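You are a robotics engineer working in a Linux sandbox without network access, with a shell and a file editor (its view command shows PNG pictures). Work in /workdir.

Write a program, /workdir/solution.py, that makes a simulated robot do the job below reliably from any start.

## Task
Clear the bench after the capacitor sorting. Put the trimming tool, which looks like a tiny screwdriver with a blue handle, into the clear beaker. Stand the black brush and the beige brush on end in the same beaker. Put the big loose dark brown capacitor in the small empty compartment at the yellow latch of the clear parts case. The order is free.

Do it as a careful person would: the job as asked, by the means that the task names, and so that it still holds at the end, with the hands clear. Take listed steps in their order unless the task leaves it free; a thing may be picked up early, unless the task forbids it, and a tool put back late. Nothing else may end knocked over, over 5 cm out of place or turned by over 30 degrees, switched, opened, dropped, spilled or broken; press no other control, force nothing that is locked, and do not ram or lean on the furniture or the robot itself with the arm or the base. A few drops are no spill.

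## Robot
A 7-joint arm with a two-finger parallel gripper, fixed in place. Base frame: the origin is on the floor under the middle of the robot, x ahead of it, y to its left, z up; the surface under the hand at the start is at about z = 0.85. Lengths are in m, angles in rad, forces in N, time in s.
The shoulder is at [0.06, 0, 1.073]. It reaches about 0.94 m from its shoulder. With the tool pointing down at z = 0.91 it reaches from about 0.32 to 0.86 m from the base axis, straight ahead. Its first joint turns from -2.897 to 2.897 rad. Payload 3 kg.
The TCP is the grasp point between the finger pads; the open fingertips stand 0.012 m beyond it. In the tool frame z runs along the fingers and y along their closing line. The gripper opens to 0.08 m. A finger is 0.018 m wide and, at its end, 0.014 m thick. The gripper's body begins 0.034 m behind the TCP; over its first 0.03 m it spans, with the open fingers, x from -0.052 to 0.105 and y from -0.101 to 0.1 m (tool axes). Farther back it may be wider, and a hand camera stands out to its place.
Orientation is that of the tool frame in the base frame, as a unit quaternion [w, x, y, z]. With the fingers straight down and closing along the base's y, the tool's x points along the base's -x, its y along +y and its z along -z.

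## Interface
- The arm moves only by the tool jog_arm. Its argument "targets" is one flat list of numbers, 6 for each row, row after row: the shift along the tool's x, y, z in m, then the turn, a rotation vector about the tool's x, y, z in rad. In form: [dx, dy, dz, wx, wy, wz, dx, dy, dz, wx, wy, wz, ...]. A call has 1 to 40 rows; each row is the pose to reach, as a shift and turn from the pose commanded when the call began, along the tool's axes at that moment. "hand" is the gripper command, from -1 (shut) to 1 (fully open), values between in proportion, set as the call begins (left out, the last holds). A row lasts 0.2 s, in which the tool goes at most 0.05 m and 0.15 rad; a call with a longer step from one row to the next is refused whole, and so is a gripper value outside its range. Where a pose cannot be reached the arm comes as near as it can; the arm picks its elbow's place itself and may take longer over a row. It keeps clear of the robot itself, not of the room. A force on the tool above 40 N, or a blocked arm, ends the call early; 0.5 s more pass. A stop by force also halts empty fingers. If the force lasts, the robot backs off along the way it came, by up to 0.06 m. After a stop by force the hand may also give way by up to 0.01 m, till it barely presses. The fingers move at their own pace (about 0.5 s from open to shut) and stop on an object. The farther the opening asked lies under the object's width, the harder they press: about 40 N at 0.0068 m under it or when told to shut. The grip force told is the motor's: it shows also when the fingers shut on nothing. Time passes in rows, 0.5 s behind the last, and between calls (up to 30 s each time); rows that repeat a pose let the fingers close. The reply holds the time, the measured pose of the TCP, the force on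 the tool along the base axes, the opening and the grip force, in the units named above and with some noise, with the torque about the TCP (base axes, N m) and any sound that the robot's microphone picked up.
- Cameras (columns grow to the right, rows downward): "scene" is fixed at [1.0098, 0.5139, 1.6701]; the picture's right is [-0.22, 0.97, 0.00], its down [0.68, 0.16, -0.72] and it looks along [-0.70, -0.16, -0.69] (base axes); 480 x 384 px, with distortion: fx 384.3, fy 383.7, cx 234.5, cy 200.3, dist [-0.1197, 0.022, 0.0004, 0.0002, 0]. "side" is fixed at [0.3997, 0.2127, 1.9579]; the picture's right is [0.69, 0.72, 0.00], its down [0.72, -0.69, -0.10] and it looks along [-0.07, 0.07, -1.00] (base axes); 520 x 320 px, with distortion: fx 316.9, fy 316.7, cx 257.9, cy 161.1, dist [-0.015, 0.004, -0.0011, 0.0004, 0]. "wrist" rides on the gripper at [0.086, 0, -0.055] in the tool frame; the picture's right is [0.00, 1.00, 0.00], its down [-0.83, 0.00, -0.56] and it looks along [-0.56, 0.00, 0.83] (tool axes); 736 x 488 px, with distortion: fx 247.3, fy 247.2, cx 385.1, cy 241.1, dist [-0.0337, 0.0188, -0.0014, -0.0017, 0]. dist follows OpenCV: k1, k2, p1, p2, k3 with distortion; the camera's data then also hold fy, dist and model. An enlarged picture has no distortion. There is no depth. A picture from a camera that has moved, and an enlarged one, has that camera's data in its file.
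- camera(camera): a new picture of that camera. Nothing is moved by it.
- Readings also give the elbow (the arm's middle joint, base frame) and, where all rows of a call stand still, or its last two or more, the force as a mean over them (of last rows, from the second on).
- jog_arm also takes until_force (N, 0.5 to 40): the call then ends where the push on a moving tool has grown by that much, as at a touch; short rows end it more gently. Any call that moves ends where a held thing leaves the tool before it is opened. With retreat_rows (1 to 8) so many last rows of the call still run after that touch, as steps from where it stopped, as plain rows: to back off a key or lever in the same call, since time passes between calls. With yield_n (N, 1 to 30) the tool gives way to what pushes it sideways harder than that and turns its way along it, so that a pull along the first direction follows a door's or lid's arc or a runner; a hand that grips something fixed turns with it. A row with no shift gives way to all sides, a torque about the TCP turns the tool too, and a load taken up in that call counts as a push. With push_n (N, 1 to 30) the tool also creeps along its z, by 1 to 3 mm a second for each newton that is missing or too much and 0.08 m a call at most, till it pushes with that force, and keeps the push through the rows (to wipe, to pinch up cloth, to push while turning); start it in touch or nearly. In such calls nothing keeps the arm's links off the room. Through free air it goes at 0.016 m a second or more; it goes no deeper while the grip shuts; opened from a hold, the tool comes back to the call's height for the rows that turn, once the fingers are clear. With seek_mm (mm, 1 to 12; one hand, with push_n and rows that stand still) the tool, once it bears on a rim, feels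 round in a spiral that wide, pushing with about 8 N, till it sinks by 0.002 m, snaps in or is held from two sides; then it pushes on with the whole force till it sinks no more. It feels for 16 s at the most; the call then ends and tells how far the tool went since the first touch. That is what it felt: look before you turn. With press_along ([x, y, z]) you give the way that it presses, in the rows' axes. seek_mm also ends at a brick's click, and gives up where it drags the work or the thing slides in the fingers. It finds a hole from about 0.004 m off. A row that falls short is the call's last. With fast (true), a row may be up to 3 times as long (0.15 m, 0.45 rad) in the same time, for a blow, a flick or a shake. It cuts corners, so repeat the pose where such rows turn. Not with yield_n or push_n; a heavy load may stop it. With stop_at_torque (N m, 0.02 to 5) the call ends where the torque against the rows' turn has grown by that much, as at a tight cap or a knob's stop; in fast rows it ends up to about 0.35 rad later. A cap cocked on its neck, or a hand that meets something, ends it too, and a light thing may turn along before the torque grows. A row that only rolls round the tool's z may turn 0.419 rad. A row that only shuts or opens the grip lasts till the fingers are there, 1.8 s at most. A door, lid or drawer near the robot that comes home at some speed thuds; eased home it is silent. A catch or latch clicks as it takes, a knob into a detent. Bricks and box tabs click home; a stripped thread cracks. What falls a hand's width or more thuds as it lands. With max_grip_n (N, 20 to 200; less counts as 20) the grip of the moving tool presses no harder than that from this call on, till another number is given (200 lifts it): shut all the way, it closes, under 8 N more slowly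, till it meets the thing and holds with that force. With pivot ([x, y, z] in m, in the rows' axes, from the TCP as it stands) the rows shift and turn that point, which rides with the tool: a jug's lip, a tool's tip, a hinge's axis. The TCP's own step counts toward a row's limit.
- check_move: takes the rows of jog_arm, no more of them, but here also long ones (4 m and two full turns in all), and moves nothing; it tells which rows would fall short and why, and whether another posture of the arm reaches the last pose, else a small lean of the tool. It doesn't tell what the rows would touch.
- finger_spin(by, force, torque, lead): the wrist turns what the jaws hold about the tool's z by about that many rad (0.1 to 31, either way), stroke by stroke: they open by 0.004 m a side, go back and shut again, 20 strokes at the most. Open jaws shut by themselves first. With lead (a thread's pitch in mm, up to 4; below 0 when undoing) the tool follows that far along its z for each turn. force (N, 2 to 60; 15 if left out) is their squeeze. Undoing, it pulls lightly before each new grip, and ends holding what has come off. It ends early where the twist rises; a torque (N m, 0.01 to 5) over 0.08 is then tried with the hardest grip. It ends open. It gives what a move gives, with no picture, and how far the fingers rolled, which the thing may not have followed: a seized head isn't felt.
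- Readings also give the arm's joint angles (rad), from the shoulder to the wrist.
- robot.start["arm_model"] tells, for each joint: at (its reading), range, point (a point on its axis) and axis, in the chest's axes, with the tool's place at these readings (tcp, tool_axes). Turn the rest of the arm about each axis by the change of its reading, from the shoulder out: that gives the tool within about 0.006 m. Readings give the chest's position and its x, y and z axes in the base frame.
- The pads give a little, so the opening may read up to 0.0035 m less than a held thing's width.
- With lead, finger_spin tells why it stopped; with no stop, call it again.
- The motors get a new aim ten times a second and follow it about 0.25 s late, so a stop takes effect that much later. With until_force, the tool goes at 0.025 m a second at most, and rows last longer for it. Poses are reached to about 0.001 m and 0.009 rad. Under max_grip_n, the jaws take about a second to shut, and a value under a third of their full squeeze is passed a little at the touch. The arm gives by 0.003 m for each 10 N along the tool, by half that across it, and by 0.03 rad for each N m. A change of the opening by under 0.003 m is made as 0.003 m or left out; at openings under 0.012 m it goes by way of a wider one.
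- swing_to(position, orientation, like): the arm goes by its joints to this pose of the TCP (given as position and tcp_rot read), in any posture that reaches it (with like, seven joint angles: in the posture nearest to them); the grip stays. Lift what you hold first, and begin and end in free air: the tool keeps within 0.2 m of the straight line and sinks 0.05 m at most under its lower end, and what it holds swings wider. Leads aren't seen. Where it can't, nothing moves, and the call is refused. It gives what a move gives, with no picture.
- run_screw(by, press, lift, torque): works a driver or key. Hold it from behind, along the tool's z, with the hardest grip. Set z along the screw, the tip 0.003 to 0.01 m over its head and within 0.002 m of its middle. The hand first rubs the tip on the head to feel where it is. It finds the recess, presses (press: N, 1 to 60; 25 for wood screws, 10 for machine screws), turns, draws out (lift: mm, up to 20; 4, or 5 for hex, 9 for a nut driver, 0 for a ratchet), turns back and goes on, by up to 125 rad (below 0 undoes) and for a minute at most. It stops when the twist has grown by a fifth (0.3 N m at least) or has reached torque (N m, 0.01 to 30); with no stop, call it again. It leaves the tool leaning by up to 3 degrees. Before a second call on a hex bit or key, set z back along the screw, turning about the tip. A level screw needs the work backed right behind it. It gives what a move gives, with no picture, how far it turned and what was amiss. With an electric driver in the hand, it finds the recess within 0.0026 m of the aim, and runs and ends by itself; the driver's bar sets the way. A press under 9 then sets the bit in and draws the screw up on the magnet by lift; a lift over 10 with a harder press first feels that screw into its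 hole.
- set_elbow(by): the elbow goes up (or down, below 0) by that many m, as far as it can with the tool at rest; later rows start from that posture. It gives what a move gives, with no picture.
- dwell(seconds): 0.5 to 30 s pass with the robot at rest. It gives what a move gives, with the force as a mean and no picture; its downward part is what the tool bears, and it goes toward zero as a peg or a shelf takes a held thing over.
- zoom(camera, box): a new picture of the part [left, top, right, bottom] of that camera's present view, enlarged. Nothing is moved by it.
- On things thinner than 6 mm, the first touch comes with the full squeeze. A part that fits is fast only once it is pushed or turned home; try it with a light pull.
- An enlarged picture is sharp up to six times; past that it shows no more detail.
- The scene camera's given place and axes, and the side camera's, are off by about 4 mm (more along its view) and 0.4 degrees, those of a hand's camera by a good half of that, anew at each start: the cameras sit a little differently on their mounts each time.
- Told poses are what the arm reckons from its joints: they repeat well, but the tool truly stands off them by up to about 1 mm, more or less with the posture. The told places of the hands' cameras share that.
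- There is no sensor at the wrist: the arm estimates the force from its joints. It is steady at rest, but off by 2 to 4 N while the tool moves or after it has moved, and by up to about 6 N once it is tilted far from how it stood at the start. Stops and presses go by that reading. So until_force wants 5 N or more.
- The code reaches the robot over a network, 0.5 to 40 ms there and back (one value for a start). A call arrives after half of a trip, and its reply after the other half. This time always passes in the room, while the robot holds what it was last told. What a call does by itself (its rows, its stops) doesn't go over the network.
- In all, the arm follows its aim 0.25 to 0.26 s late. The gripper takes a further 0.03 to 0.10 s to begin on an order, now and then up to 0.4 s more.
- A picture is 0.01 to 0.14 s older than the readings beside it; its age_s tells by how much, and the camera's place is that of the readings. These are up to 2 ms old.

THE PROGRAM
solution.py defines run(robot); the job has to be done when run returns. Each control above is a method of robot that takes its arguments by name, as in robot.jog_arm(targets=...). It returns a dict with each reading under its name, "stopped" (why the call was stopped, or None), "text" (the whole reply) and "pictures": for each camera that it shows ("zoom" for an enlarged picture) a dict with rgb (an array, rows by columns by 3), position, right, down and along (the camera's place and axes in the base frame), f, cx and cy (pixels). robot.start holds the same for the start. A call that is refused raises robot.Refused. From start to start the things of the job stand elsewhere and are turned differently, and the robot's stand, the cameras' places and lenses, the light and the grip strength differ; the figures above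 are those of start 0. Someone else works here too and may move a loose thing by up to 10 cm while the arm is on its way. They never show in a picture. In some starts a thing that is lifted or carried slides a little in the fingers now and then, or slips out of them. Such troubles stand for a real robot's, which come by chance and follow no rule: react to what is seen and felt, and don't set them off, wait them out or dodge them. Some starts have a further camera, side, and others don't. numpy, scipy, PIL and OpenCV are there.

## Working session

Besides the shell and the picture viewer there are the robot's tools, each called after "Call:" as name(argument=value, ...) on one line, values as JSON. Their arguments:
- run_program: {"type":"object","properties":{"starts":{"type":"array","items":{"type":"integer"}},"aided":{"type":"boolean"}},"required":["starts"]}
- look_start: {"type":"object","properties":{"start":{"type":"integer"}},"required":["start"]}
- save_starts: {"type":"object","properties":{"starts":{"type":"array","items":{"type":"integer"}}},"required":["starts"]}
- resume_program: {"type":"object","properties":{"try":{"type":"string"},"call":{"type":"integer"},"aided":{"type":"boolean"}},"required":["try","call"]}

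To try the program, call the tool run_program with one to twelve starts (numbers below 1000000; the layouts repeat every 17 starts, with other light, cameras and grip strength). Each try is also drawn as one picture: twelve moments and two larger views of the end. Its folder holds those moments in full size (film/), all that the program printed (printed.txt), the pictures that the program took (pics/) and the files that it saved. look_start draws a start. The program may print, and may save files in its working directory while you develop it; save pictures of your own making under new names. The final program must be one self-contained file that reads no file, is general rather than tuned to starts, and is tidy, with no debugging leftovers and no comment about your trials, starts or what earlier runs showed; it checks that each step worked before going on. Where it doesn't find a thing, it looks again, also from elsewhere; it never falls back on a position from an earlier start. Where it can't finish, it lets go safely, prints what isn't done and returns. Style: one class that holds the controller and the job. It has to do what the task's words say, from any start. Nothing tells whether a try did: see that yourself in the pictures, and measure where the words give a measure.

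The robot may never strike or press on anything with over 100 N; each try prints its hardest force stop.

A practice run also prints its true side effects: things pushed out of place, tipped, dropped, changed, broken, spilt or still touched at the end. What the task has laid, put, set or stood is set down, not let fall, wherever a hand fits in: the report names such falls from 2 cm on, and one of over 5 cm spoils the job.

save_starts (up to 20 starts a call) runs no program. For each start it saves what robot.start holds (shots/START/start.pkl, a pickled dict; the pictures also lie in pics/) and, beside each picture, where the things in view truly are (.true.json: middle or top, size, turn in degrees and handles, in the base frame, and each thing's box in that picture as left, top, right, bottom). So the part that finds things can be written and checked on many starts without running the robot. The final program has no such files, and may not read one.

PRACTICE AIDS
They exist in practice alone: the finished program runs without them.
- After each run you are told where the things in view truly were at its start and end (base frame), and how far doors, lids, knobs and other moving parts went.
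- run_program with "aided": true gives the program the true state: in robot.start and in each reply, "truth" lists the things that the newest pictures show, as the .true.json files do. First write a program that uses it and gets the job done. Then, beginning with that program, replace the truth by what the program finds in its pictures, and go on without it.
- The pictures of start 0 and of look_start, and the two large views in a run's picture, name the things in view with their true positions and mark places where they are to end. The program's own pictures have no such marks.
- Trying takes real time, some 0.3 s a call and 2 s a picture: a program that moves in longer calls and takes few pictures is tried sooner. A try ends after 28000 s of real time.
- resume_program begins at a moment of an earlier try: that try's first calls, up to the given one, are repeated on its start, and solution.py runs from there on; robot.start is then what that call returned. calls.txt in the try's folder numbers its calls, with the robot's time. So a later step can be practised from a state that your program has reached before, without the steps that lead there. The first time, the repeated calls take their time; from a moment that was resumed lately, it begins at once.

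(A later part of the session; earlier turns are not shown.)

View /workdir/dev/ends_049.png

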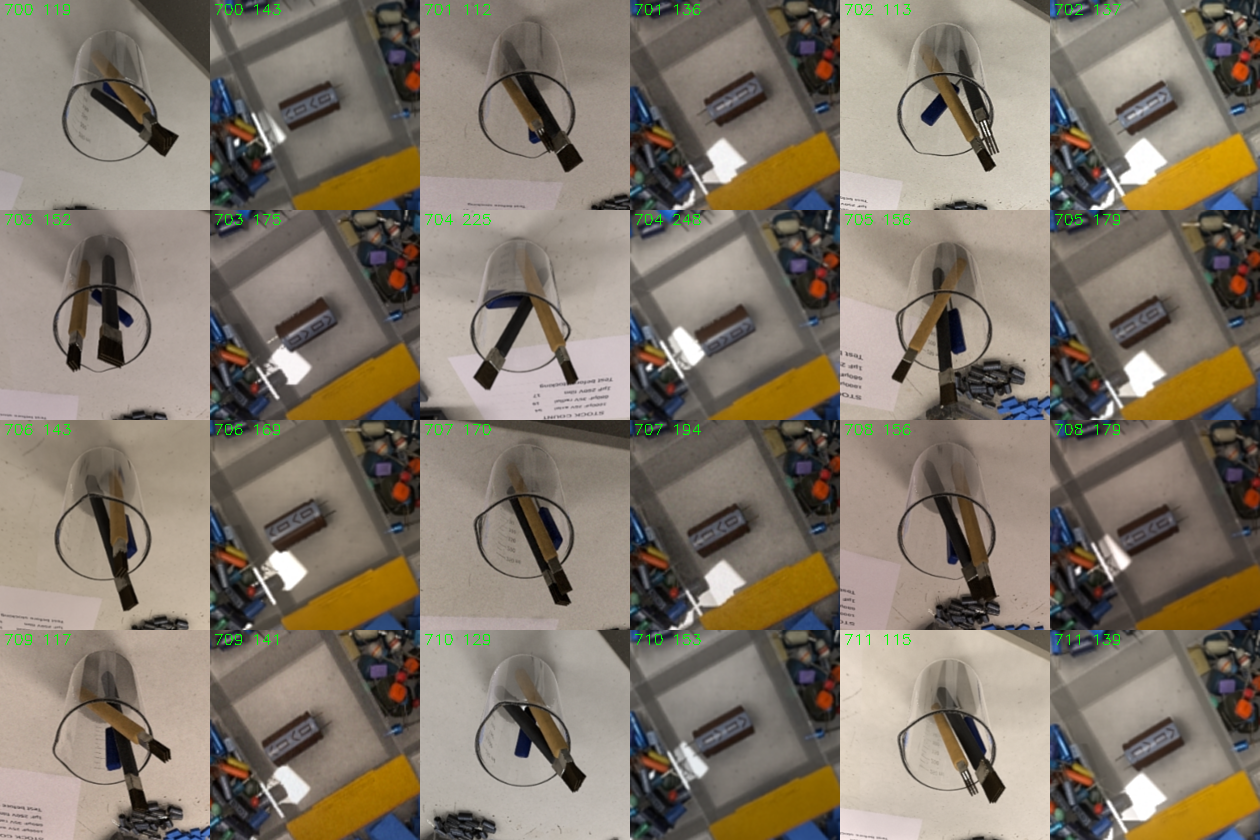

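Call:
run_program(starts=[712,713,714,715,716,717,718,719,720,721,722,723])

```text
start 712: the program ran to its end; ended at 251 s after 148 calls; force stops 0; side effects: none; picture: runs/050_start712/film.png
truly, at the start (base frame, m): trimming tool middle [0.288, 0.463, 0.854], turned 65.0 degrees; lab beaker middle [0.483, 0.101, 0.897], turned 96.0 degrees; board brush middle [0.122, 0.461, 0.855], turned -144.0 degrees; flux brush middle [0.579, 0.091, 0.855], turned -130.0 degrees; 4700 microfarad radial capacitor middle [0.218, 0.626, 0.859], turned 97.0 degrees; empty latch compartment top [0.48, 0.677, 0.852], turned -60.0 degrees; 680 microfarad radial capacitor middle [0.418, 0.502, 0.856], turned -50.0 degrees; 680 microfarad radial capacitor middle [0.423, 0.52, 0.856], turned -37.0 degrees; film capacitor middle [0.367, 0.612, 0.854], turned 42.0 degrees; film capacitor middle [0.339, 0.63, 0.854], turned -91.0 degrees; 680 microfarad radial capacitor middle [0.43, 0.505, 0.858], turned 143.0 degrees; case latch middle [0.44, 0.654, 0.907], slid to 0.0 (shut 0.012, open 0.0); 680 microfarad radial capacitor middle [0.429, 0.53, 0.856], turned -89.0 degrees; 680 microfarad radial capacitor middle [0.43, 0.485, 0.856], turned 166.0 degrees; film capacitor middle [0.399, 0.619, 0.861], turned -64.0 degrees; film capacitor middle [0.39, 0.606, 0.854], turned 85.0 degrees
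truly, at the end (base frame, m): trimming tool middle [0.483, 0.122, 0.895], turned -94.0 degrees; lab beaker middle [0.483, 0.101, 0.897], turned 96.0 degrees; board brush middle [0.494, 0.11, 0.916], turned 79.0 degrees; flux brush middle [0.485, 0.103, 0.916], turned 43.0 degrees; 4700 microfarad radial capacitor middle [0.473, 0.685, 0.861], turned 119.0 degrees; empty latch compartment top [0.48, 0.677, 0.852], turned -60.0 degrees; case latch middle [0.44, 0.654, 0.907], slid to 0.0 (shut 0.012, open 0.0); film capacitor middle [0.389, 0.646, 0.861], turned 168.0 degrees; 22 microfarad axial capacitor middle [0.421, 0.727, 0.874], turned -42.0 degrees; film capacitor middle [0.419, 0.627, 0.861], turned -135.0 degrees; 47 microfarad 25 volt radial capacitor middle [0.435, 0.704, 0.864], turned -47.0 degrees; film capacitor middle [0.413, 0.67, 0.854], turned 131.0 degrees; film capacitor middle [0.402, 0.655, 0.854], turned -48.0 degrees; 470 microfarad 25 volt radial capacitor middle [0.423, 0.723, 0.866], turned -131.0 degrees; film capacitor middle [0.399, 0.619, 0.861], turned -64.0 degrees; bead capacitor middle [0.448, 0.71, 0.864], turned -12.0 degrees
truly, parts that move: case latch slides from 12 (shut) to 0 (open) mm: 0 at the start, 0 to 0 on the way, 0 at the end; alcohol pump dish slides from 0 (shut) to 7 (open) mm: -0 at the start, -0 to -0 on the way, -0 at the end; fan switch slides from 0 (shut) to 14 (open) mm: 0 at the start, 0 to 0 on the way, 0 at the end
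Putting away the trimming tool.
Putting away the black brush.
Putting away the beige brush.
Putting away the capacitor.
The bench is cleared.

start 713: the program ran to its end; ended at 231 s after 132 calls; force stops 0; side effects: none; picture: runs/050_start713/film.png
truly, at the start (base frame, m): trimming tool middle [-0.012, 0.501, 0.854], turned 157.0 degrees; lab beaker middle [0.522, 0.198, 0.897], turned 62.0 degrees; board brush middle [0.171, 0.443, 0.855], turned -168.0 degrees; flux brush middle [0.216, 0.306, 0.855], turned 159.0 degrees; 4700 microfarad radial capacitor middle [0.09, 0.589, 0.859], turned -82.0 degrees; empty latch compartment top [0.409, 0.678, 0.852], turned -60.0 degrees; 680 microfarad radial capacitor middle [0.359, 0.485, 0.856], turned 166.0 degrees; 680 microfarad radial capacitor middle [0.359, 0.505, 0.858], turned 143.0 degrees; 680 microfarad radial capacitor middle [0.347, 0.503, 0.856], turned -50.0 degrees; 680 microfarad radial capacitor middle [0.388, 0.492, 0.859], turned 139.0 degrees; 680 microfarad radial capacitor middle [0.395, 0.502, 0.86], turned 141.0 degrees; 680 microfarad radial capacitor middle [0.372, 0.513, 0.856], turned 142.0 degrees; 680 microfarad radial capacitor middle [0.352, 0.52, 0.856], turned -37.0 degrees; 680 microfarad radial capacitor middle [0.39, 0.516, 0.86], turned 173.0 degrees; 680 microfarad radial capacitor middle [0.383, 0.524, 0.859], turned -89.0 degrees; 680 microfarad radial capacitor middle [0.37, 0.53, 0.86], turned -89.0 degrees
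truly, at the end (base frame, m): trimming tool middle [0.523, 0.198, 0.884], turned -90.0 degrees; lab beaker middle [0.522, 0.198, 0.897], turned 62.0 degrees; board brush middle [0.537, 0.195, 0.92], turned -112.0 degrees; flux brush middle [0.508, 0.189, 0.92], turned -160.0 degrees; 4700 microfarad radial capacitor middle [0.407, 0.68, 0.861], turned -58.0 degrees; empty latch compartment top [0.409, 0.678, 0.852], turned -60.0 degrees; case latch middle [0.369, 0.654, 0.907], slid to 0.0 (shut 0.012, open 0.0); 22 microfarad axial capacitor middle [0.35, 0.727, 0.874], turned -42.0 degrees; 47 microfarad 25 volt radial capacitor middle [0.364, 0.704, 0.864], turned -47.0 degrees; 470 microfarad 25 volt radial capacitor middle [0.352, 0.723, 0.866], turned -131.0 degrees; bead capacitor middle [0.377, 0.71, 0.864], turned -12.0 degrees; film capacitor middle [0.318, 0.646, 0.861], turned 168.0 degrees; 22 microfarad radial capacitor middle [0.384, 0.727, 0.869], turned 12.0 degrees; film capacitor middle [0.342, 0.67, 0.854], turned 131.0 degrees; film capacitor middle [0.348, 0.627, 0.861], turned -135.0 degrees; 22 microfarad radial capacitor middle [0.362, 0.73, 0.866], turned -57.0 degrees
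truly, parts that move: alcohol pump dish slides from 0 (shut) to 7 (open) mm: -0 at the start, -0 to -0 on the way, -0 at the end; fan switch slides from 0 (shut) to 14 (open) mm: 0 at the start, 0 to 0 on the way, 0 at the end; case latch slides from 12 (shut) to 0 (open) mm: 0 at the start, 0 to 0 on the way, 0 at the end
Putting away the trimming tool.
Putting away the black brush.
Putting away the beige brush.
Trouble: the fingers did not close on it.
Putting away the beige brush.
Putting away the capacitor.
The bench is cleared.

start 714: the program ran to its end; ended at 202 s after 113 calls; force stops 0; side effects: none; picture: runs/050_start714/film.png
truly, at the start (base frame, m): trimming tool middle [0.047, 0.546, 0.854], turned 73.0 degrees; lab beaker middle [0.488, 0.282, 0.897], turned -22.0 degrees; board brush middle [0.256, 0.564, 0.855], turned -160.0 degrees; flux brush middle [0.501, 0.119, 0.855], turned -55.0 degrees; 4700 microfarad radial capacitor middle [0.132, 0.61, 0.859], turned -118.0 degrees; empty latch compartment top [0.445, 0.713, 0.852], turned -60.0 degrees; 680 microfarad radial capacitor middle [0.395, 0.521, 0.856], turned 166.0 degrees; 680 microfarad radial capacitor middle [0.423, 0.527, 0.859], turned 139.0 degrees; 680 microfarad radial capacitor middle [0.43, 0.537, 0.86], turned 141.0 degrees; 680 microfarad radial capacitor middle [0.394, 0.541, 0.858], turned 143.0 degrees; 680 microfarad radial capacitor middle [0.46, 0.516, 0.856], turned -105.0 degrees; 680 microfarad radial capacitor middle [0.408, 0.548, 0.856], turned 142.0 degrees; 680 microfarad radial capacitor middle [0.382, 0.538, 0.856], turned -50.0 degrees; 680 microfarad radial capacitor middle [0.426, 0.551, 0.86], turned 173.0 degrees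; 680 microfarad radial capacitor middle [0.452, 0.53, 0.856], turned -97.0 degrees; 680 microfarad radial capacitor middle [0.388, 0.555, 0.856], turned -37.0 degrees
truly, at the end (base frame, m): trimming tool middle [0.491, 0.28, 0.884], turned -100.0 degrees; lab beaker middle [0.488, 0.282, 0.897], turned -22.0 degrees; board brush middle [0.513, 0.275, 0.92], turned -18.0 degrees; flux brush middle [0.49, 0.281, 0.917], turned 10.0 degrees; 4700 microfarad radial capacitor middle [0.439, 0.72, 0.861], turned -59.0 degrees; empty latch compartment top [0.445, 0.713, 0.852], turned -60.0 degrees; case latch middle [0.404, 0.689, 0.907], slid to 0.0 (shut 0.012, open 0.0); film capacitor middle [0.353, 0.682, 0.861], turned 168.0 degrees; film capacitor middle [0.384, 0.662, 0.861], turned -135.0 degrees; film capacitor middle [0.363, 0.654, 0.861], turned -64.0 degrees; film capacitor middle [0.367, 0.691, 0.854], turned -47.0 degrees; film capacitor middle [0.348, 0.67, 0.854], turned 77.0 degrees; film capacitor middle [0.387, 0.67, 0.854], turned -149.0 degrees; film capacitor middle [0.377, 0.705, 0.854], turned 131.0 degrees; film capacitor middle [0.384, 0.633, 0.861], turned -165.0 degrees; film capacitor middle [0.346, 0.711, 0.854], turned 130.0 degrees
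truly, parts that move: alcohol pump dish slides from 0 (shut) to 7 (open) mm: -0 at the start, -0 to -0 on the way, -0 at the end; case latch slides from 12 (shut) to 0 (open) mm: 0 at the start, 0 to 0 on the way, 0 at the end
Putting away the trimming tool.
Putting away the black brush.
Putting away the beige brush.
Putting away the capacitor.
The bench is cleared.

start 715: the program ran to its end; ended at 278 s after 180 calls; force stops 0; side effects: none; picture: runs/050_start715/film.png
truly, at the start (base frame, m): trimming tool middle [0.15, 0.445, 0.854], turned -22.0 degrees; lab beaker middle [0.417, 0.214, 0.897], turned -130.0 degrees; board brush middle [0.326, 0.424, 0.855], turned -131.0 degrees; flux brush middle [0.271, 0.302, 0.855], turned -83.0 degrees; 4700 microfarad radial capacitor middle [0.145, 0.611, 0.859], turned 139.0 degrees; empty latch compartment top [0.445, 0.713, 0.852], turned -60.0 degrees
truly, at the end (base frame, m): trimming tool middle [0.41, 0.212, 0.884], turned -103.0 degrees; lab beaker middle [0.417, 0.214, 0.897], turned -130.0 degrees; board brush middle [0.413, 0.219, 0.914], turned 109.0 degrees; flux brush middle [0.425, 0.211, 0.92], turned 170.0 degrees; 4700 microfarad radial capacitor middle [0.438, 0.719, 0.861], turned 120.0 degrees; empty latch compartment top [0.445, 0.713, 0.852], turned -60.0 degrees; case latch middle [0.405, 0.689, 0.907], slid to 0.0 (shut 0.012, open 0.0); film capacitor middle [0.354, 0.681, 0.861], turned 168.0 degrees; film capacitor middle [0.384, 0.662, 0.861], turned -135.0 degrees; film capacitor middle [0.363, 0.654, 0.861], turned -64.0 degrees; film capacitor middle [0.367, 0.691, 0.854], turned -48.0 degrees; film capacitor middle [0.388, 0.67, 0.854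], turned -149.0 degrees; film capacitor middle [0.348, 0.67, 0.854], turned 77.0 degrees; film capacitor middle [0.377, 0.705, 0.854], turned 131.0 degrees; film capacitor middle [0.384, 0.633, 0.861], turned -165.0 degrees; film capacitor middle [0.402, 0.684, 0.855], turned 121.0 degrees
truly, parts that move: alcohol pump dish slides from 0 (shut) to 7 (open) mm: -0 at the start, -0 to -0 on the way, -0 at the end; case latch slides from 12 (shut) to 0 (open) mm: 0 at the start, 0 to 0 on the way, 0 at the end
Putting away the trimming tool.
Putting away the black brush.
Trouble: it slipped from the fingers.
Putting away the black brush.
Trouble: it slipped from the fingers.
Putting away the black brush.
Putting away the beige brush.
Putting away the capacitor.
The bench is cleared.

start 716: the program ran to its end; ended at 216 s after 132 calls; force stops 0; side effects: none; picture: runs/050_start716/film.png
truly, at the start (base frame, m): trimming tool middle [0.224, 0.518, 0.854], turned -82.0 degrees; lab beaker middle [0.292, 0.31, 0.897], turned 109.0 degrees; board brush middle [0.166, 0.578, 0.855], turned -137.0 degrees; flux brush middle [0.419, 0.271, 0.855], turned 13.0 degrees; 4700 microfarad radial capacitor middle [0.097, 0.597, 0.859], turned 132.0 degrees; empty latch compartment top [0.409, 0.678, 0.852], turned -60.0 degrees
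truly, at the end (base frame, m): trimming tool middle [0.294, 0.312, 0.884], turned -38.0 degrees; lab beaker middle [0.293, 0.31, 0.897], turned 109.0 degrees; board brush middle [0.28, 0.3, 0.92], turned -68.0 degrees; flux brush middle [0.305, 0.329, 0.92], turned -22.0 degrees; 4700 microfarad radial capacitor middle [0.403, 0.686, 0.861], turned 120.0 degrees; empty latch compartment top [0.409, 0.678, 0.852], turned -60.0 degrees; case latch middle [0.369, 0.654, 0.907], slid to 0.0 (shut 0.012, open 0.0); 22 microfarad axial capacitor middle [0.35, 0.727, 0.874], turned -42.0 degrees; 47 microfarad 25 volt radial capacitor middle [0.364, 0.704, 0.864], turned -47.0 degrees; 470 microfarad 25 volt radial capacitor middle [0.352, 0.723, 0.866], turned -131.0 degrees; bead capacitor middle [0.377, 0.71, 0.864], turned -12.0 degrees; film capacitor middle [0.318, 0.646, 0.861], turned 168.0 degrees; 22 microfarad radial capacitor middle [0.384, 0.727, 0.869], turned 12.0 degrees; film capacitor middle [0.342, 0.67, 0.854], turned 131.0 degrees; film capacitor middle [0.348, 0.627, 0.861], turned -135.0 degrees; 22 microfarad radial capacitor middle [0.361, 0.73, 0.866], turned -57.0 degrees
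truly, parts that move: alcohol pump dish slides from 0 (shut) to 7 (open) mm: -0 at the start, -0 to -0 on the way, -0 at the end; fan switch slides from 0 (shut) to 14 (open) mm: 0 at the start, 0 to 0 on the way, 0 at the end; case latch slides from 12 (shut) to 0 (open) mm: 0 at the start, 0 to 0 on the way, 0 at the end
Putting away the trimming tool.
Putting away the black brush.
Trouble: it is no longer under the hand.
Putting away the black brush.
Putting away the beige brush.
Putting away the capacitor.
The bench is cleared.

start 717: the program ran to its end; ended at 198 s after 113 calls; force stops 0; side effects: none; picture: runs/050_start717/film.png
truly, at the start (base frame, m): trimming tool middle [-0.03, 0.576, 0.854], turned 166.0 degrees; lab beaker middle [0.24, 0.274, 0.897], turned 118.0 degrees; board brush middle [0.097, 0.442, 0.855], turned -180.0 degrees; flux brush middle [0.32, 0.352, 0.855], turned -25.0 degrees; 4700 microfarad radial capacitor middle [0.073, 0.664, 0.859], turned -64.0 degrees; empty latch compartment top [0.374, 0.713, 0.852], turned -60.0 degrees; 680 microfarad radial capacitor middle [0.312, 0.538, 0.856], turned -50.0 degrees; 680 microfarad radial capacitor middle [0.317, 0.555, 0.856], turned -37.0 degrees; 680 microfarad radial capacitor middle [0.324, 0.541, 0.858], turned 143.0 degrees; case latch middle [0.334, 0.689, 0.907], slid to 0.0 (shut 0.012, open 0.0); film capacitor middle [0.261, 0.647, 0.854], turned 42.0 degrees; 680 microfarad radial capacitor middle [0.323, 0.565, 0.856], turned -89.0 degrees; film capacitor middle [0.233, 0.666, 0.854], turned -91.0 degrees; 680 microfarad radial capacitor middle [0.324, 0.521, 0.856], turned 166.0 degrees; 680 microfarad radial capacitor middle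 [0.335, 0.565, 0.86], turned -89.0 degrees; film capacitor middle [0.293, 0.654, 0.861], turned -64.0 degrees
truly, at the end (base frame, m): trimming tool middle [0.236, 0.278, 0.888], turned -14.0 degrees; lab beaker middle [0.24, 0.274, 0.897], turned 118.0 degrees; board brush middle [0.231, 0.275, 0.914], turned 163.0 degrees; flux brush middle [0.242, 0.278, 0.918], turned -141.0 degrees; 4700 microfarad radial capacitor middle [0.374, 0.713, 0.861], turned -58.0 degrees; empty latch compartment top [0.374, 0.713, 0.852], turned -60.0 degrees; case latch middle [0.334, 0.689, 0.907], slid to 0.0 (shut 0.012, open 0.0); 22 microfarad axial capacitor middle [0.315, 0.763, 0.874], turned -42.0 degrees; 47 microfarad 25 volt radial capacitor middle [0.329, 0.74, 0.864], turned -47.0 degrees; 470 microfarad 25 volt radial capacitor middle [0.317, 0.759, 0.866], turned -131.0 degrees; film capacitor middle [0.283, 0.681, 0.861], turned 168.0 degrees; bead capacitor middle [0.342, 0.745, 0.864], turned -12.0 degrees; film capacitor middle [0.313, 0.662, 0.861], turned -135.0 degrees; film capacitor middle [0.307, 0.705, 0.854], turned 131.0 degrees; 22 microfarad radial capacitor middle [0.349, 0.762, 0.869], turned 12.0 degrees; film capacitor middle [0.296, 0.691, 0.854], turned -48.0 degrees
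truly, parts that move: case latch slides from 12 (shut) to 0 (open) mm: 0 at the start, 0 to 0 on the way, 0 at the end; fan switch slides from 0 (shut) to 14 (open) mm: 0 at the start, 0 to 0 on the way, 0 at the end; alcohol pump dish slides from 0 (shut) to 7 (open) mm: -0 at the start, -0 to -0 on the way, -0 at the end
Putting away the trimming tool.
Putting away the black brush.
Putting away the beige brush.
Putting away the capacitor.
The bench is cleared.

start 718: the program ran to its end; ended at 217 s after 132 calls; force stops 0; side effects: none; picture: runs/050_start718/film.png
truly, at the start (base frame, m): trimming tool middle [0.162, 0.525, 0.854], turned 20.0 degrees; lab beaker middle [0.418, 0.221, 0.897], turned -115.0 degrees; board brush middle [0.231, 0.4, 0.855], turned -147.0 degrees; flux brush middle [0.489, 0.302, 0.855], turned 113.0 degrees; 4700 microfarad radial capacitor middle [0.07, 0.551, 0.859], turned 102.0 degrees; empty latch compartment top [0.445, 0.713, 0.852], turned -60.0 degrees
truly, at the end (base frame, m): trimming tool middle [0.418, 0.222, 0.883], turned 131.0 degrees; lab beaker middle [0.418, 0.221, 0.897], turned -115.0 degrees; board brush middle [0.394, 0.219, 0.92], turned 170.0 degrees; flux brush middle [0.41, 0.235, 0.917], turned 166.0 degrees; 4700 microfarad radial capacitor middle [0.438, 0.718, 0.861], turned 121.0 degrees; empty latch compartment top [0.445, 0.713, 0.852], turned -60.0 degrees; case latch middle [0.404, 0.689, 0.907], slid to 0.0 (shut 0.012, open 0.0); film capacitor middle [0.353, 0.682, 0.861], turned 168.0 degrees; film capacitor middle [0.384, 0.662, 0.861], turned -135.0 degrees; film capacitor middle [0.363, 0.654, 0.861], turned -64.0 degrees; film capacitor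 middle [0.367, 0.691, 0.854], turned -47.0 degrees; film capacitor middle [0.387, 0.67, 0.854], turned -149.0 degrees; film capacitor middle [0.348, 0.67, 0.854], turned 77.0 degrees; film capacitor middle [0.377, 0.705, 0.854], turned 131.0 degrees; film capacitor middle [0.384, 0.633, 0.861], turned -165.0 degrees; film capacitor middle [0.401, 0.684, 0.855], turned 121.0 degrees
truly, parts that move: alcohol pump dish slides from 0 (shut) to 7 (open) mm: -0 at the start, -0 to -0 on the way, -0 at the end; case latch slides from 12 (shut) to 0 (open) mm: 0 at the start, 0 to 0 on the way, 0 at the end
Putting away the trimming tool.
Putting away the black brush.
Putting away the beige brush.
Trouble: the hand met something on its way down.
Putting away the beige brush.
Putting away the capacitor.
The bench is cleared.

start 719: the program ran to its end; ended at 200 s after 113 calls; force stops 0; side effects: none; picture: runs/050_start719/film.png
truly, at the start (base frame, m): trimming tool middle [0.15, 0.525, 0.854], turned 150.0 degrees; lab beaker middle [0.335, 0.27, 0.897], turned -152.0 degrees; board brush middle [0.232, 0.43, 0.855], turned -148.0 degrees; flux brush middle [0.487, 0.29, 0.855], turned 24.0 degrees; 4700 microfarad radial capacitor middle [0.135, 0.624, 0.859], turned 78.0 degrees; empty latch compartment top [0.445, 0.713, 0.852], turned -60.0 degrees; 680 microfarad radial capacitor middle [0.395, 0.521, 0.856], turned 166.0 degrees; 680 microfarad radial capacitor middle [0.424, 0.527, 0.859], turned 139.0 degrees; 680 microfarad radial capacitor middle [0.395, 0.541, 0.858], turned 143.0 degrees; 680 microfarad radial capacitor middle [0.382, 0.538, 0.856], turned -50.0 degrees; 680 microfarad radial capacitor middle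 [0.43, 0.537, 0.86], turned 141.0 degrees; 680 microfarad radial capacitor middle [0.408, 0.548, 0.856], turned 142.0 degrees; 680 microfarad radial capacitor middle [0.388, 0.555, 0.856], turned -37.0 degrees; 680 microfarad radial capacitor middle [0.426, 0.551, 0.86], turned 173.0 degrees; 680 microfarad radial capacitor middle [0.46, 0.516, 0.856], turned -105.0 degrees; 680 microfarad radial capacitor middle [0.452, 0.53, 0.856], turned -97.0 degrees
truly, at the end (base frame, m): trimming tool middle [0.316, 0.279, 0.895], turned -41.0 degrees; lab beaker middle [0.335, 0.27, 0.897], turned -152.0 degrees; board brush middle [0.328, 0.282, 0.917], turned 119.0 degrees; flux brush middle [0.326, 0.267, 0.915], turned 165.0 degrees; 4700 microfarad radial capacitor middle [0.439, 0.717, 0.861], turned 116.0 degrees; empty latch compartment top [0.445, 0.713, 0.852], turned -60.0 degrees; case latch middle [0.405, 0.689, 0.907], slid to 0.0 (shut 0.012, open 0.0); film capacitor middle [0.354, 0.681, 0.861], turned 168.0 degrees; film capacitor middle [0.384, 0.662, 0.861], turned -135.0 degrees; film capacitor middle [0.363, 0.654, 0.861], turned -64.0 degrees; film capacitor middle [0.367, 0.691, 0.854], turned -48.0 degrees; film capacitor middle [0.388, 0.67, 0.854], turned -149.0 degrees; film capacitor middle [0.348, 0.67, 0.854], turned 77.0 degrees; film capacitor middle [0.384, 0.633, 0.861], turned -165.0 degrees; film capacitor middle [0.377, 0.705, 0.854], turned 131.0 degrees; film capacitor middle [0.346, 0.711, 0.854], turned 130.0 degrees
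truly, parts that move: alcohol pump dish slides from 0 (shut) to 7 (open) mm: -0 at the start, -0 to -0 on the way, -0 at the end; case latch slides from 12 (shut) to 0 (open) mm: 0 at the start, 0 to 0 on the way, 0 at the end
Putting away the trimming tool.
Putting away the black brush.
Putting away the beige brush.
Putting away the capacitor.
The bench is cleared.

start 720: the program ran to its end; ended at 269 s after 165 calls; force stops 0; side effects: none; picture: runs/050_start720/film.png
truly, at the start (base frame, m): trimming tool middle [0.275, 0.415, 0.854], turned -160.0 degrees; lab beaker middle [0.375, 0.234, 0.897], turned -128.0 degrees; board brush middle [0.095, 0.456, 0.855], turned -50.0 degrees; flux brush middle [0.46, 0.188, 0.855], turned 62.0 degrees; 4700 microfarad radial capacitor middle [0.178, 0.601, 0.859], turned -160.0 degrees; empty latch compartment top [0.48, 0.678, 0.852], turned -60.0 degrees; 680 microfarad radial capacitor middle [0.43, 0.485, 0.856], turned 166.0 degrees; 680 microfarad radial capacitor middle [0.459, 0.492, 0.859], turned 139.0 degrees; 680 microfarad radial capacitor middle [0.43, 0.505, 0.858], turned 143.0 degrees; 680 microfarad radial capacitor middle [0.418, 0.503, 0.856], turned -50.0 degrees; 680 microfarad radial capacitor middle [0.466, 0.502, 0.86], turned 141.0 degrees; 680 microfarad radial capacitor middle [0.443, 0.513, 0.856], turned 142.0 degrees
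truly, at the end (base frame, m): trimming tool middle [0.356, 0.239, 0.894], turned -8.0 degrees; lab beaker middle [0.375, 0.234, 0.897], turned -128.0 degrees; board brush middle [0.374, 0.248, 0.917], turned 119.0 degrees; flux brush middle [0.368, 0.236, 0.917], turned 108.0 degrees; 4700 microfarad radial capacitor middle [0.476, 0.687, 0.861], turned 122.0 degrees; empty latch compartment top [0.48, 0.678, 0.852], turned -60.0 degrees; case latch middle [0.44, 0.654, 0.907], slid to 0.0 (shut 0.012, open 0.0); film capacitor middle [0.389, 0.646, 0.861], turned 168.0 degrees; 22 microfarad axial capacitor middle [0.421, 0.727, 0.874], turned -42.0 degrees; film capacitor middle [0.419, 0.627, 0.861], turned -135.0 degrees; 47 microfarad 25 volt radial capacitor middle [0.434, 0.704, 0.864], turned -47.0 degrees; film capacitor middle [0.413, 0.67, 0.854], turned 131.0 degrees; film capacitor middle [0.402, 0.656, 0.854], turned -47.0 degrees; 470 microfarad 25 volt radial capacitor middle [0.423, 0.723, 0.866], turned -131.0 degrees; film capacitor middle [0.399, 0.619, 0.861], turned -64.0 degrees; bead capacitor middle [0.447, 0.71, 0.864], turned -12.0 degrees
truly, parts that move: case latch slides from 12 (shut) to 0 (open) mm: 0 at the start, 0 to 0 on the way, 0 at the end; alcohol pump dish slides from 0 (shut) to 7 (open) mm: -0 at the start, -0 to -0 on the way, -0 at the end
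Putting away the trimming tool.
Putting away the black brush.
Trouble: the hand met something on its way down.
Putting away the black brush.
Putting away the beige brush.
Putting away the capacitor.
The bench is cleared.

start 721: the program ran to its end; ended at 252 s after 160 calls; force stops 0; side effects: none; picture: runs/050_start721/film.png
truly, at the start (base frame, m): trimming tool middle [0.462, 0.329, 0.854], turned 83.0 degrees; lab beaker middle [0.511, -0.226, 0.897], turned -81.0 degrees; board brush middle [0.36, 0.257, 0.855], turned 45.0 degrees; flux brush middle [0.504, -0.046, 0.855], turned -174.0 degrees; 4700 microfarad radial capacitor middle [0.394, 0.364, 0.859], turned 141.0 degrees; empty latch compartment top [0.768, 0.189, 0.852], turned -105.0 degrees; 680 microfarad radial capacitor middle [0.597, 0.089, 0.856], turned 121.0 degrees; 680 microfarad radial capacitor middle [0.601, 0.11, 0.856], turned -95.0 degrees; 680 microfarad radial capacitor middle [0.611, 0.103, 0.858], turned 98.0 degrees; 680 microfarad radial capacitor middle [0.622, 0.073, 0.859], turned 94.0 degrees; 680 microfarad radial capacitor middle [0.634, 0.075, 0.86], turned 96.0 degrees; 680 microfarad radial capacitor middle [0.626, 0.099, 0.856], turned 97.0 degrees; 680 microfarad radial capacitor middle [0.617, 0.118, 0.856], turned -82.0 degrees; 680 microfarad radial capacitor middle [0.641, 0.088, 0.86], turned 128.0 degrees; 680 microfarad radial capacitor middle [0.628, 0.121, 0.856], turned -134.0 degrees; 680 microfarad radial capacitor middle [0.64, 0.039, 0.856], turned -150.0 degrees
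truly, at the end (base frame, m): trimming tool middle [0.508, -0.213, 0.893], turned -81.0 degrees; lab beaker middle [0.511, -0.226, 0.897], turned -81.0 degrees; board brush middle [0.528, -0.225, 0.918], turned 36.0 degrees; flux brush middle [0.515, -0.221, 0.914], turned 44.0 degrees; 4700 microfarad radial capacitor middle [0.768, 0.195, 0.861], turned 71.0 degrees; empty latch compartment top [0.768, 0.189, 0.852], turned -105.0 degrees; case latch middle [0.724, 0.201, 0.907], slid to 0.0 (shut 0.012, open 0.0); 22 microfarad axial capacitor middle [0.762, 0.266, 0.874], turned -87.0 degrees; 47 microfarad 25 volt radial capacitor middle [0.755, 0.241, 0.864], turned -92.0 degrees; 470 microfarad 25 volt radial capacitor middle [0.761, 0.262, 0.866], turned -176.0 degrees; bead capacitor middle [0.769, 0.235, 0.864], turned -57.0 degrees; 22 microfarad radial capacitor middle [0.786, 0.242, 0.869], turned -33.0 degrees; film capacitor middle [0.682, 0.232, 0.861], turned 123.0 degrees; film capacitor middle [0.715, 0.232, 0.854], turned 86.0 degrees; 22 microfarad radial capacitor middle [0.772, 0.26, 0.866], turned -102.0 degrees; 470 microfarad 25 volt radial capacitor middle [0.766, 0.251, 0.86], turned 6.0 degrees
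truly, parts that move: fan switch slides from 0 (shut) to 14 (open) mm: 0 at the start, 0 to 0 on the way, 0 at the end; case latch slides from 12 (shut) to 0 (open) mm: 0 at the start, 0 to 0 on the way, 0 at the end; alcohol pump dish slides from 0 (shut) to 7 (open) mm: -0 at the start, -0 to -0 on the way, -0 at the end
Putting away the trimming tool.
Putting away the black brush.
Putting away the beige brush.
Putting away the capacitor.
The bench is cleared.

start 722: the program ran to its end; ended at 248 s after 152 calls; force stops 0; side effects: none; picture: runs/050_start722/film.png
truly, at the start (base frame, m): trimming tool middle [0.063, 0.502, 0.854], turned 131.0 degrees; lab beaker middle [0.43, 0.387, 0.897], turned 130.0 degrees; board brush middle [0.233, 0.41, 0.855], turned 7.0 degrees; flux brush middle [0.419, 0.208, 0.855], turned -95.0 degrees; 4700 microfarad radial capacitor middle [0.075, 0.592, 0.859], turned -119.0 degrees; empty latch compartment top [0.445, 0.713, 0.852], turned -60.0 degrees
truly, at the end (base frame, m): trimming tool middle [0.429, 0.387, 0.884], turned -70.0 degrees; lab beaker middle [0.43, 0.387, 0.897], turned 130.0 degrees; board brush middle [0.451, 0.393, 0.92], turned 14.0 degrees; flux brush middle [0.435, 0.377, 0.916], turned -3.0 degrees; 4700 microfarad radial capacitor middle [0.444, 0.712, 0.861], turned -58.0 degrees; empty latch compartment top [0.445, 0.713, 0.852], turned -60.0 degrees; case latch middle [0.404, 0.689, 0.907], slid to 0.0 (shut 0.012, open 0.0); film capacitor middle [0.353, 0.682, 0.861], turned 168.0 degrees; film capacitor middle [0.384, 0.662, 0.861], turned -135.0 degrees; film capacitor middle [0.363, 0.654, 0.861], turned -64.0 degrees; film capacitor middle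 [0.367, 0.691, 0.854], turned -47.0 degrees; film capacitor middle [0.387, 0.67, 0.854], turned -149.0 degrees; film capacitor middle [0.348, 0.67, 0.854], turned 77.0 degrees; film capacitor middle [0.377, 0.705, 0.854], turned 131.0 degrees; film capacitor middle [0.384, 0.633, 0.861], turned -165.0 degrees; film capacitor middle [0.346, 0.711, 0.854], turned 130.0 degrees
truly, parts that move: alcohol pump dish slides from 0 (shut) to 7 (open) mm: -0 at the start, -0 to -0 on the way, -0 at the end; case latch slides from 12 (shut) to 0 (open) mm: 0 at the start, 0 to 0 on the way, 0 at the end; fan switch slides from 0 (shut) to 14 (open) mm: 0 at the start, 0 to 0 on the way, 0 at the end
Putting away the trimming tool.
Putting away the black brush.
Putting away the beige brush.
Putting away the capacitor.
The bench is cleared.

start 723: the program ran to its end; ended at 225 s after 137 calls; force stops 0; side effects: none; picture: runs/050_start723/film.png
truly, at the start (base frame, m): trimming tool middle [0.38, 0.147, 0.854], turned -107.0 degrees; lab beaker middle [0.461, -0.042, 0.897], turned 30.0 degrees; board brush middle [0.47, 0.135, 0.855], turned 92.0 degrees; flux brush middle [0.583, -0.147, 0.855], turned -92.0 degrees; 4700 microfarad radial capacitor middle [0.397, 0.411, 0.859], turned -64.0 degrees; empty latch compartment top [0.818, 0.239, 0.852], turned -105.0 degrees; 1000 microfarad axial capacitor middle [0.625, 0.452, 0.857], turned -27.0 degrees; 1000 microfarad axial capacitor middle [0.628, 0.485, 0.862], turned 22.0 degrees; 1000 microfarad axial capacitor middle [0.648, 0.436, 0.858], turned -14.0 degrees; 1000 microfarad axial capacitor middle [0.65, 0.416, 0.857], turned -14.0 degrees; 1000 microfarad axial capacitor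 middle [0.639, 0.472, 0.857], turned -160.0 degrees; 1000 microfarad axial capacitor middle [0.661, 0.462, 0.857], turned 44.0 degrees; 1000 microfarad axial capacitor middle [0.673, 0.381, 0.857], turned -26.0 degrees; 1000 microfarad axial capacitor middle [0.676, 0.396, 0.86], turned 157.0 degrees; 1000 microfarad axial capacitor middle [0.674, 0.425, 0.857], turned -25.0 degrees; 1000 microfarad axial capacitor middle [0.66, 0.503, 0.858], turned 33.0 degrees
truly, at the end (base frame, m): trimming tool middle [0.461, -0.038, 0.883], turned 43.0 degrees; lab beaker middle [0.461, -0.042, 0.897], turned 30.0 degrees; board brush middle [0.462, -0.032, 0.915], turned 137.0 degrees; flux brush middle [0.466, -0.043, 0.918], turned 93.0 degrees; 4700 microfarad radial capacitor middle [0.821, 0.24, 0.861], turned -105.0 degrees; empty latch compartment top [0.818, 0.239, 0.852], turned -105.0 degrees; case latch middle [0.774, 0.251, 0.907], slid to 0.0 (shut 0.012, open 0.0); film capacitor middle [0.732, 0.282, 0.861], turned 123.0 degrees; film capacitor middle [0.74, 0.247, 0.861], turned -180.0 degrees; 22 microfarad axial capacitor middle [0.812, 0.316, 0.874], turned -87.0 degrees; 47 microfarad 25 volt radial capacitor middle [0.805, 0.291, 0.864], turned -92.0 degrees; film capacitor middle [0.72, 0.256, 0.861], turned -109.0 degrees; film capacitor middle [0.765, 0.282, 0.854], turned 86.0 degrees; film capacitor middle [0.748, 0.279, 0.854], turned -93.0 degrees; film capacitor middle [0.748, 0.25, 0.854], turned 166.0 degrees; 470 microfarad 25 volt radial capacitor middle [0.811, 0.312, 0.866], turned -176.0 degrees
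truly, parts that move: alcohol pump dish slides from 0 (shut) to 7 (open) mm: -0 at the start, -0 to -0 on the way, -0 at the end; fan switch slides from 0 (shut) to 14 (open) mm: 0 at the start, 0 to 0 on the way, 0 at the end; case latch slides from 12 (shut) to 0 (open) mm: 0 at the start, 0 to 0 on the way, 0 at the end
Putting away the trimming tool.
Putting away the black brush.
Putting away the beige brush.
Trouble: it is no longer under the hand.
Putting away the beige brush.
Putting away the capacitor.
The bench is cleared.
```

```bash
cd /workdir; cat dev/ends.py; cat dev/show.py; grep -n "met something" solution.py; ls runs/050_start718; sed -n 60,100p runs/050_start718/calls.txt | cut -c1-200
```

```text
import sys, glob, json, re, numpy as np, cv2
run=sys.argv[1]
rows=[]
spec=json.load(open(sys.argv[2]))
tiles=[]
for s,(bx,by,cx,cy) in spec.items():
    d=f'runs/{run}_start{s}'
    pics=sorted(glob.glob(d+'/pics/*_wrist.json'))
    def proj(j,p):
        v=np.array(p)-j['position']
        z=v@j['along']
        return j['cx']+j['f']*(v@j['right'])/z, j['cy']+j['f']*(v@j['down'])/z, z
    out=[]
    for p,half,lim in (((bx,by,0.92),0.085,0.33),((cx,cy,0.862),0.06,0.3)):
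        for f in pics[::-1]:
            j=json.load(open(f)); j=j.get('camera',j) if isinstance(j.get('camera'),dict) else j
            u,v,z=proj(j,p)
            if 0<z<lim and 200<u<560 and 60<v<400:
                im=cv2.imread(f.replace('.json','.png'))
                r=int(j['f']*half/z)
                t=cv2.resize(cv2.getRectSubPix(im,(2*r,2*r),(u,v)),(210,210),interpolation=cv2.INTER_CUBIC)
                cv2.putText(t,f"{s} {f.split('/')[-1][:3]}",(3,14),0,0.5,(0,255,0),1)
                out.append(t);break
        else: out.append(np.zeros((210,210,3),np.uint8))
    tiles.append(np.hstack(out))
while len(tiles)%3: tiles.append(np.zeros_like(tiles[0]))
cv2.imwrite(f'dev/ends_{run}.png',np.vstack([np.hstack(tiles[i:i+3]) for i in range(0,len(tiles),3)]))
import sys; sys.path.insert(0,'/workdir/dev')
from lib import *
cols,sc=int(sys.argv[1]),float(sys.argv[2]); L=[]
for a in sys.argv[3:]:
    r,ns=a.split(':'); D={e['n']:e for e in rundata(r)['data']}
    for n in ns.split(','):
        im=cv2.resize(rgb(D[int(n)]),None,fx=sc,fy=sc,interpolation=cv2.INTER_AREA); cv2.putText(im,r+':'+n,(4,14),0,0.5,(255,255,0),1); L.append(im)
save('/tmp/a.png',tile(L,cols))
303:            raise RuntimeError("the arm met something on its way")
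844:            raise RuntimeError("the hand met something on its way down")
calls.txt
film
film.png
pics
printed.txt
solution.py
60 109.4 s jog_arm
61 110.9 s jog_arm
62 113.6 s jog_arm
63 113.6 s camera
64 115.7 s jog_arm
65 115.7 s camera
66 119.0 s jog_arm
67 119.0 s camera
68 123.1 s jog_arm
69 123.1 s camera
70 123.5 s check_move
71 125.5 s jog_arm
72 125.5 s camera
73 126.5 s jog_arm
74 129.0 s jog_arm
75 130.4 s jog_arm
76 131.6 s jog_arm
77 134.3 s jog_arm
78 135.5 s jog_arm
79 135.5 s camera
80 137.8 s jog_arm
81 137.8 s camera
82 141.2 s jog_arm
83 141.3 s camera
84 145.3 s jog_arm
85 145.4 s camera
86 147.0 s jog_arm
87 147.0 s camera
88 147.6 s check_move
89 149.2 s jog_arm
90 149.2 s camera
91 150.2 s jog_arm
92 152.9 s jog_arm
93 154.7 s jog_arm
94 156.0 s jog_arm
95 157.3 s jog_arm
96 158.4 s check_move
97 160.0 s jog_arm
98 163.5 s jog_arm
99 163.6 s camera
100 165.0 s jog_arm
```

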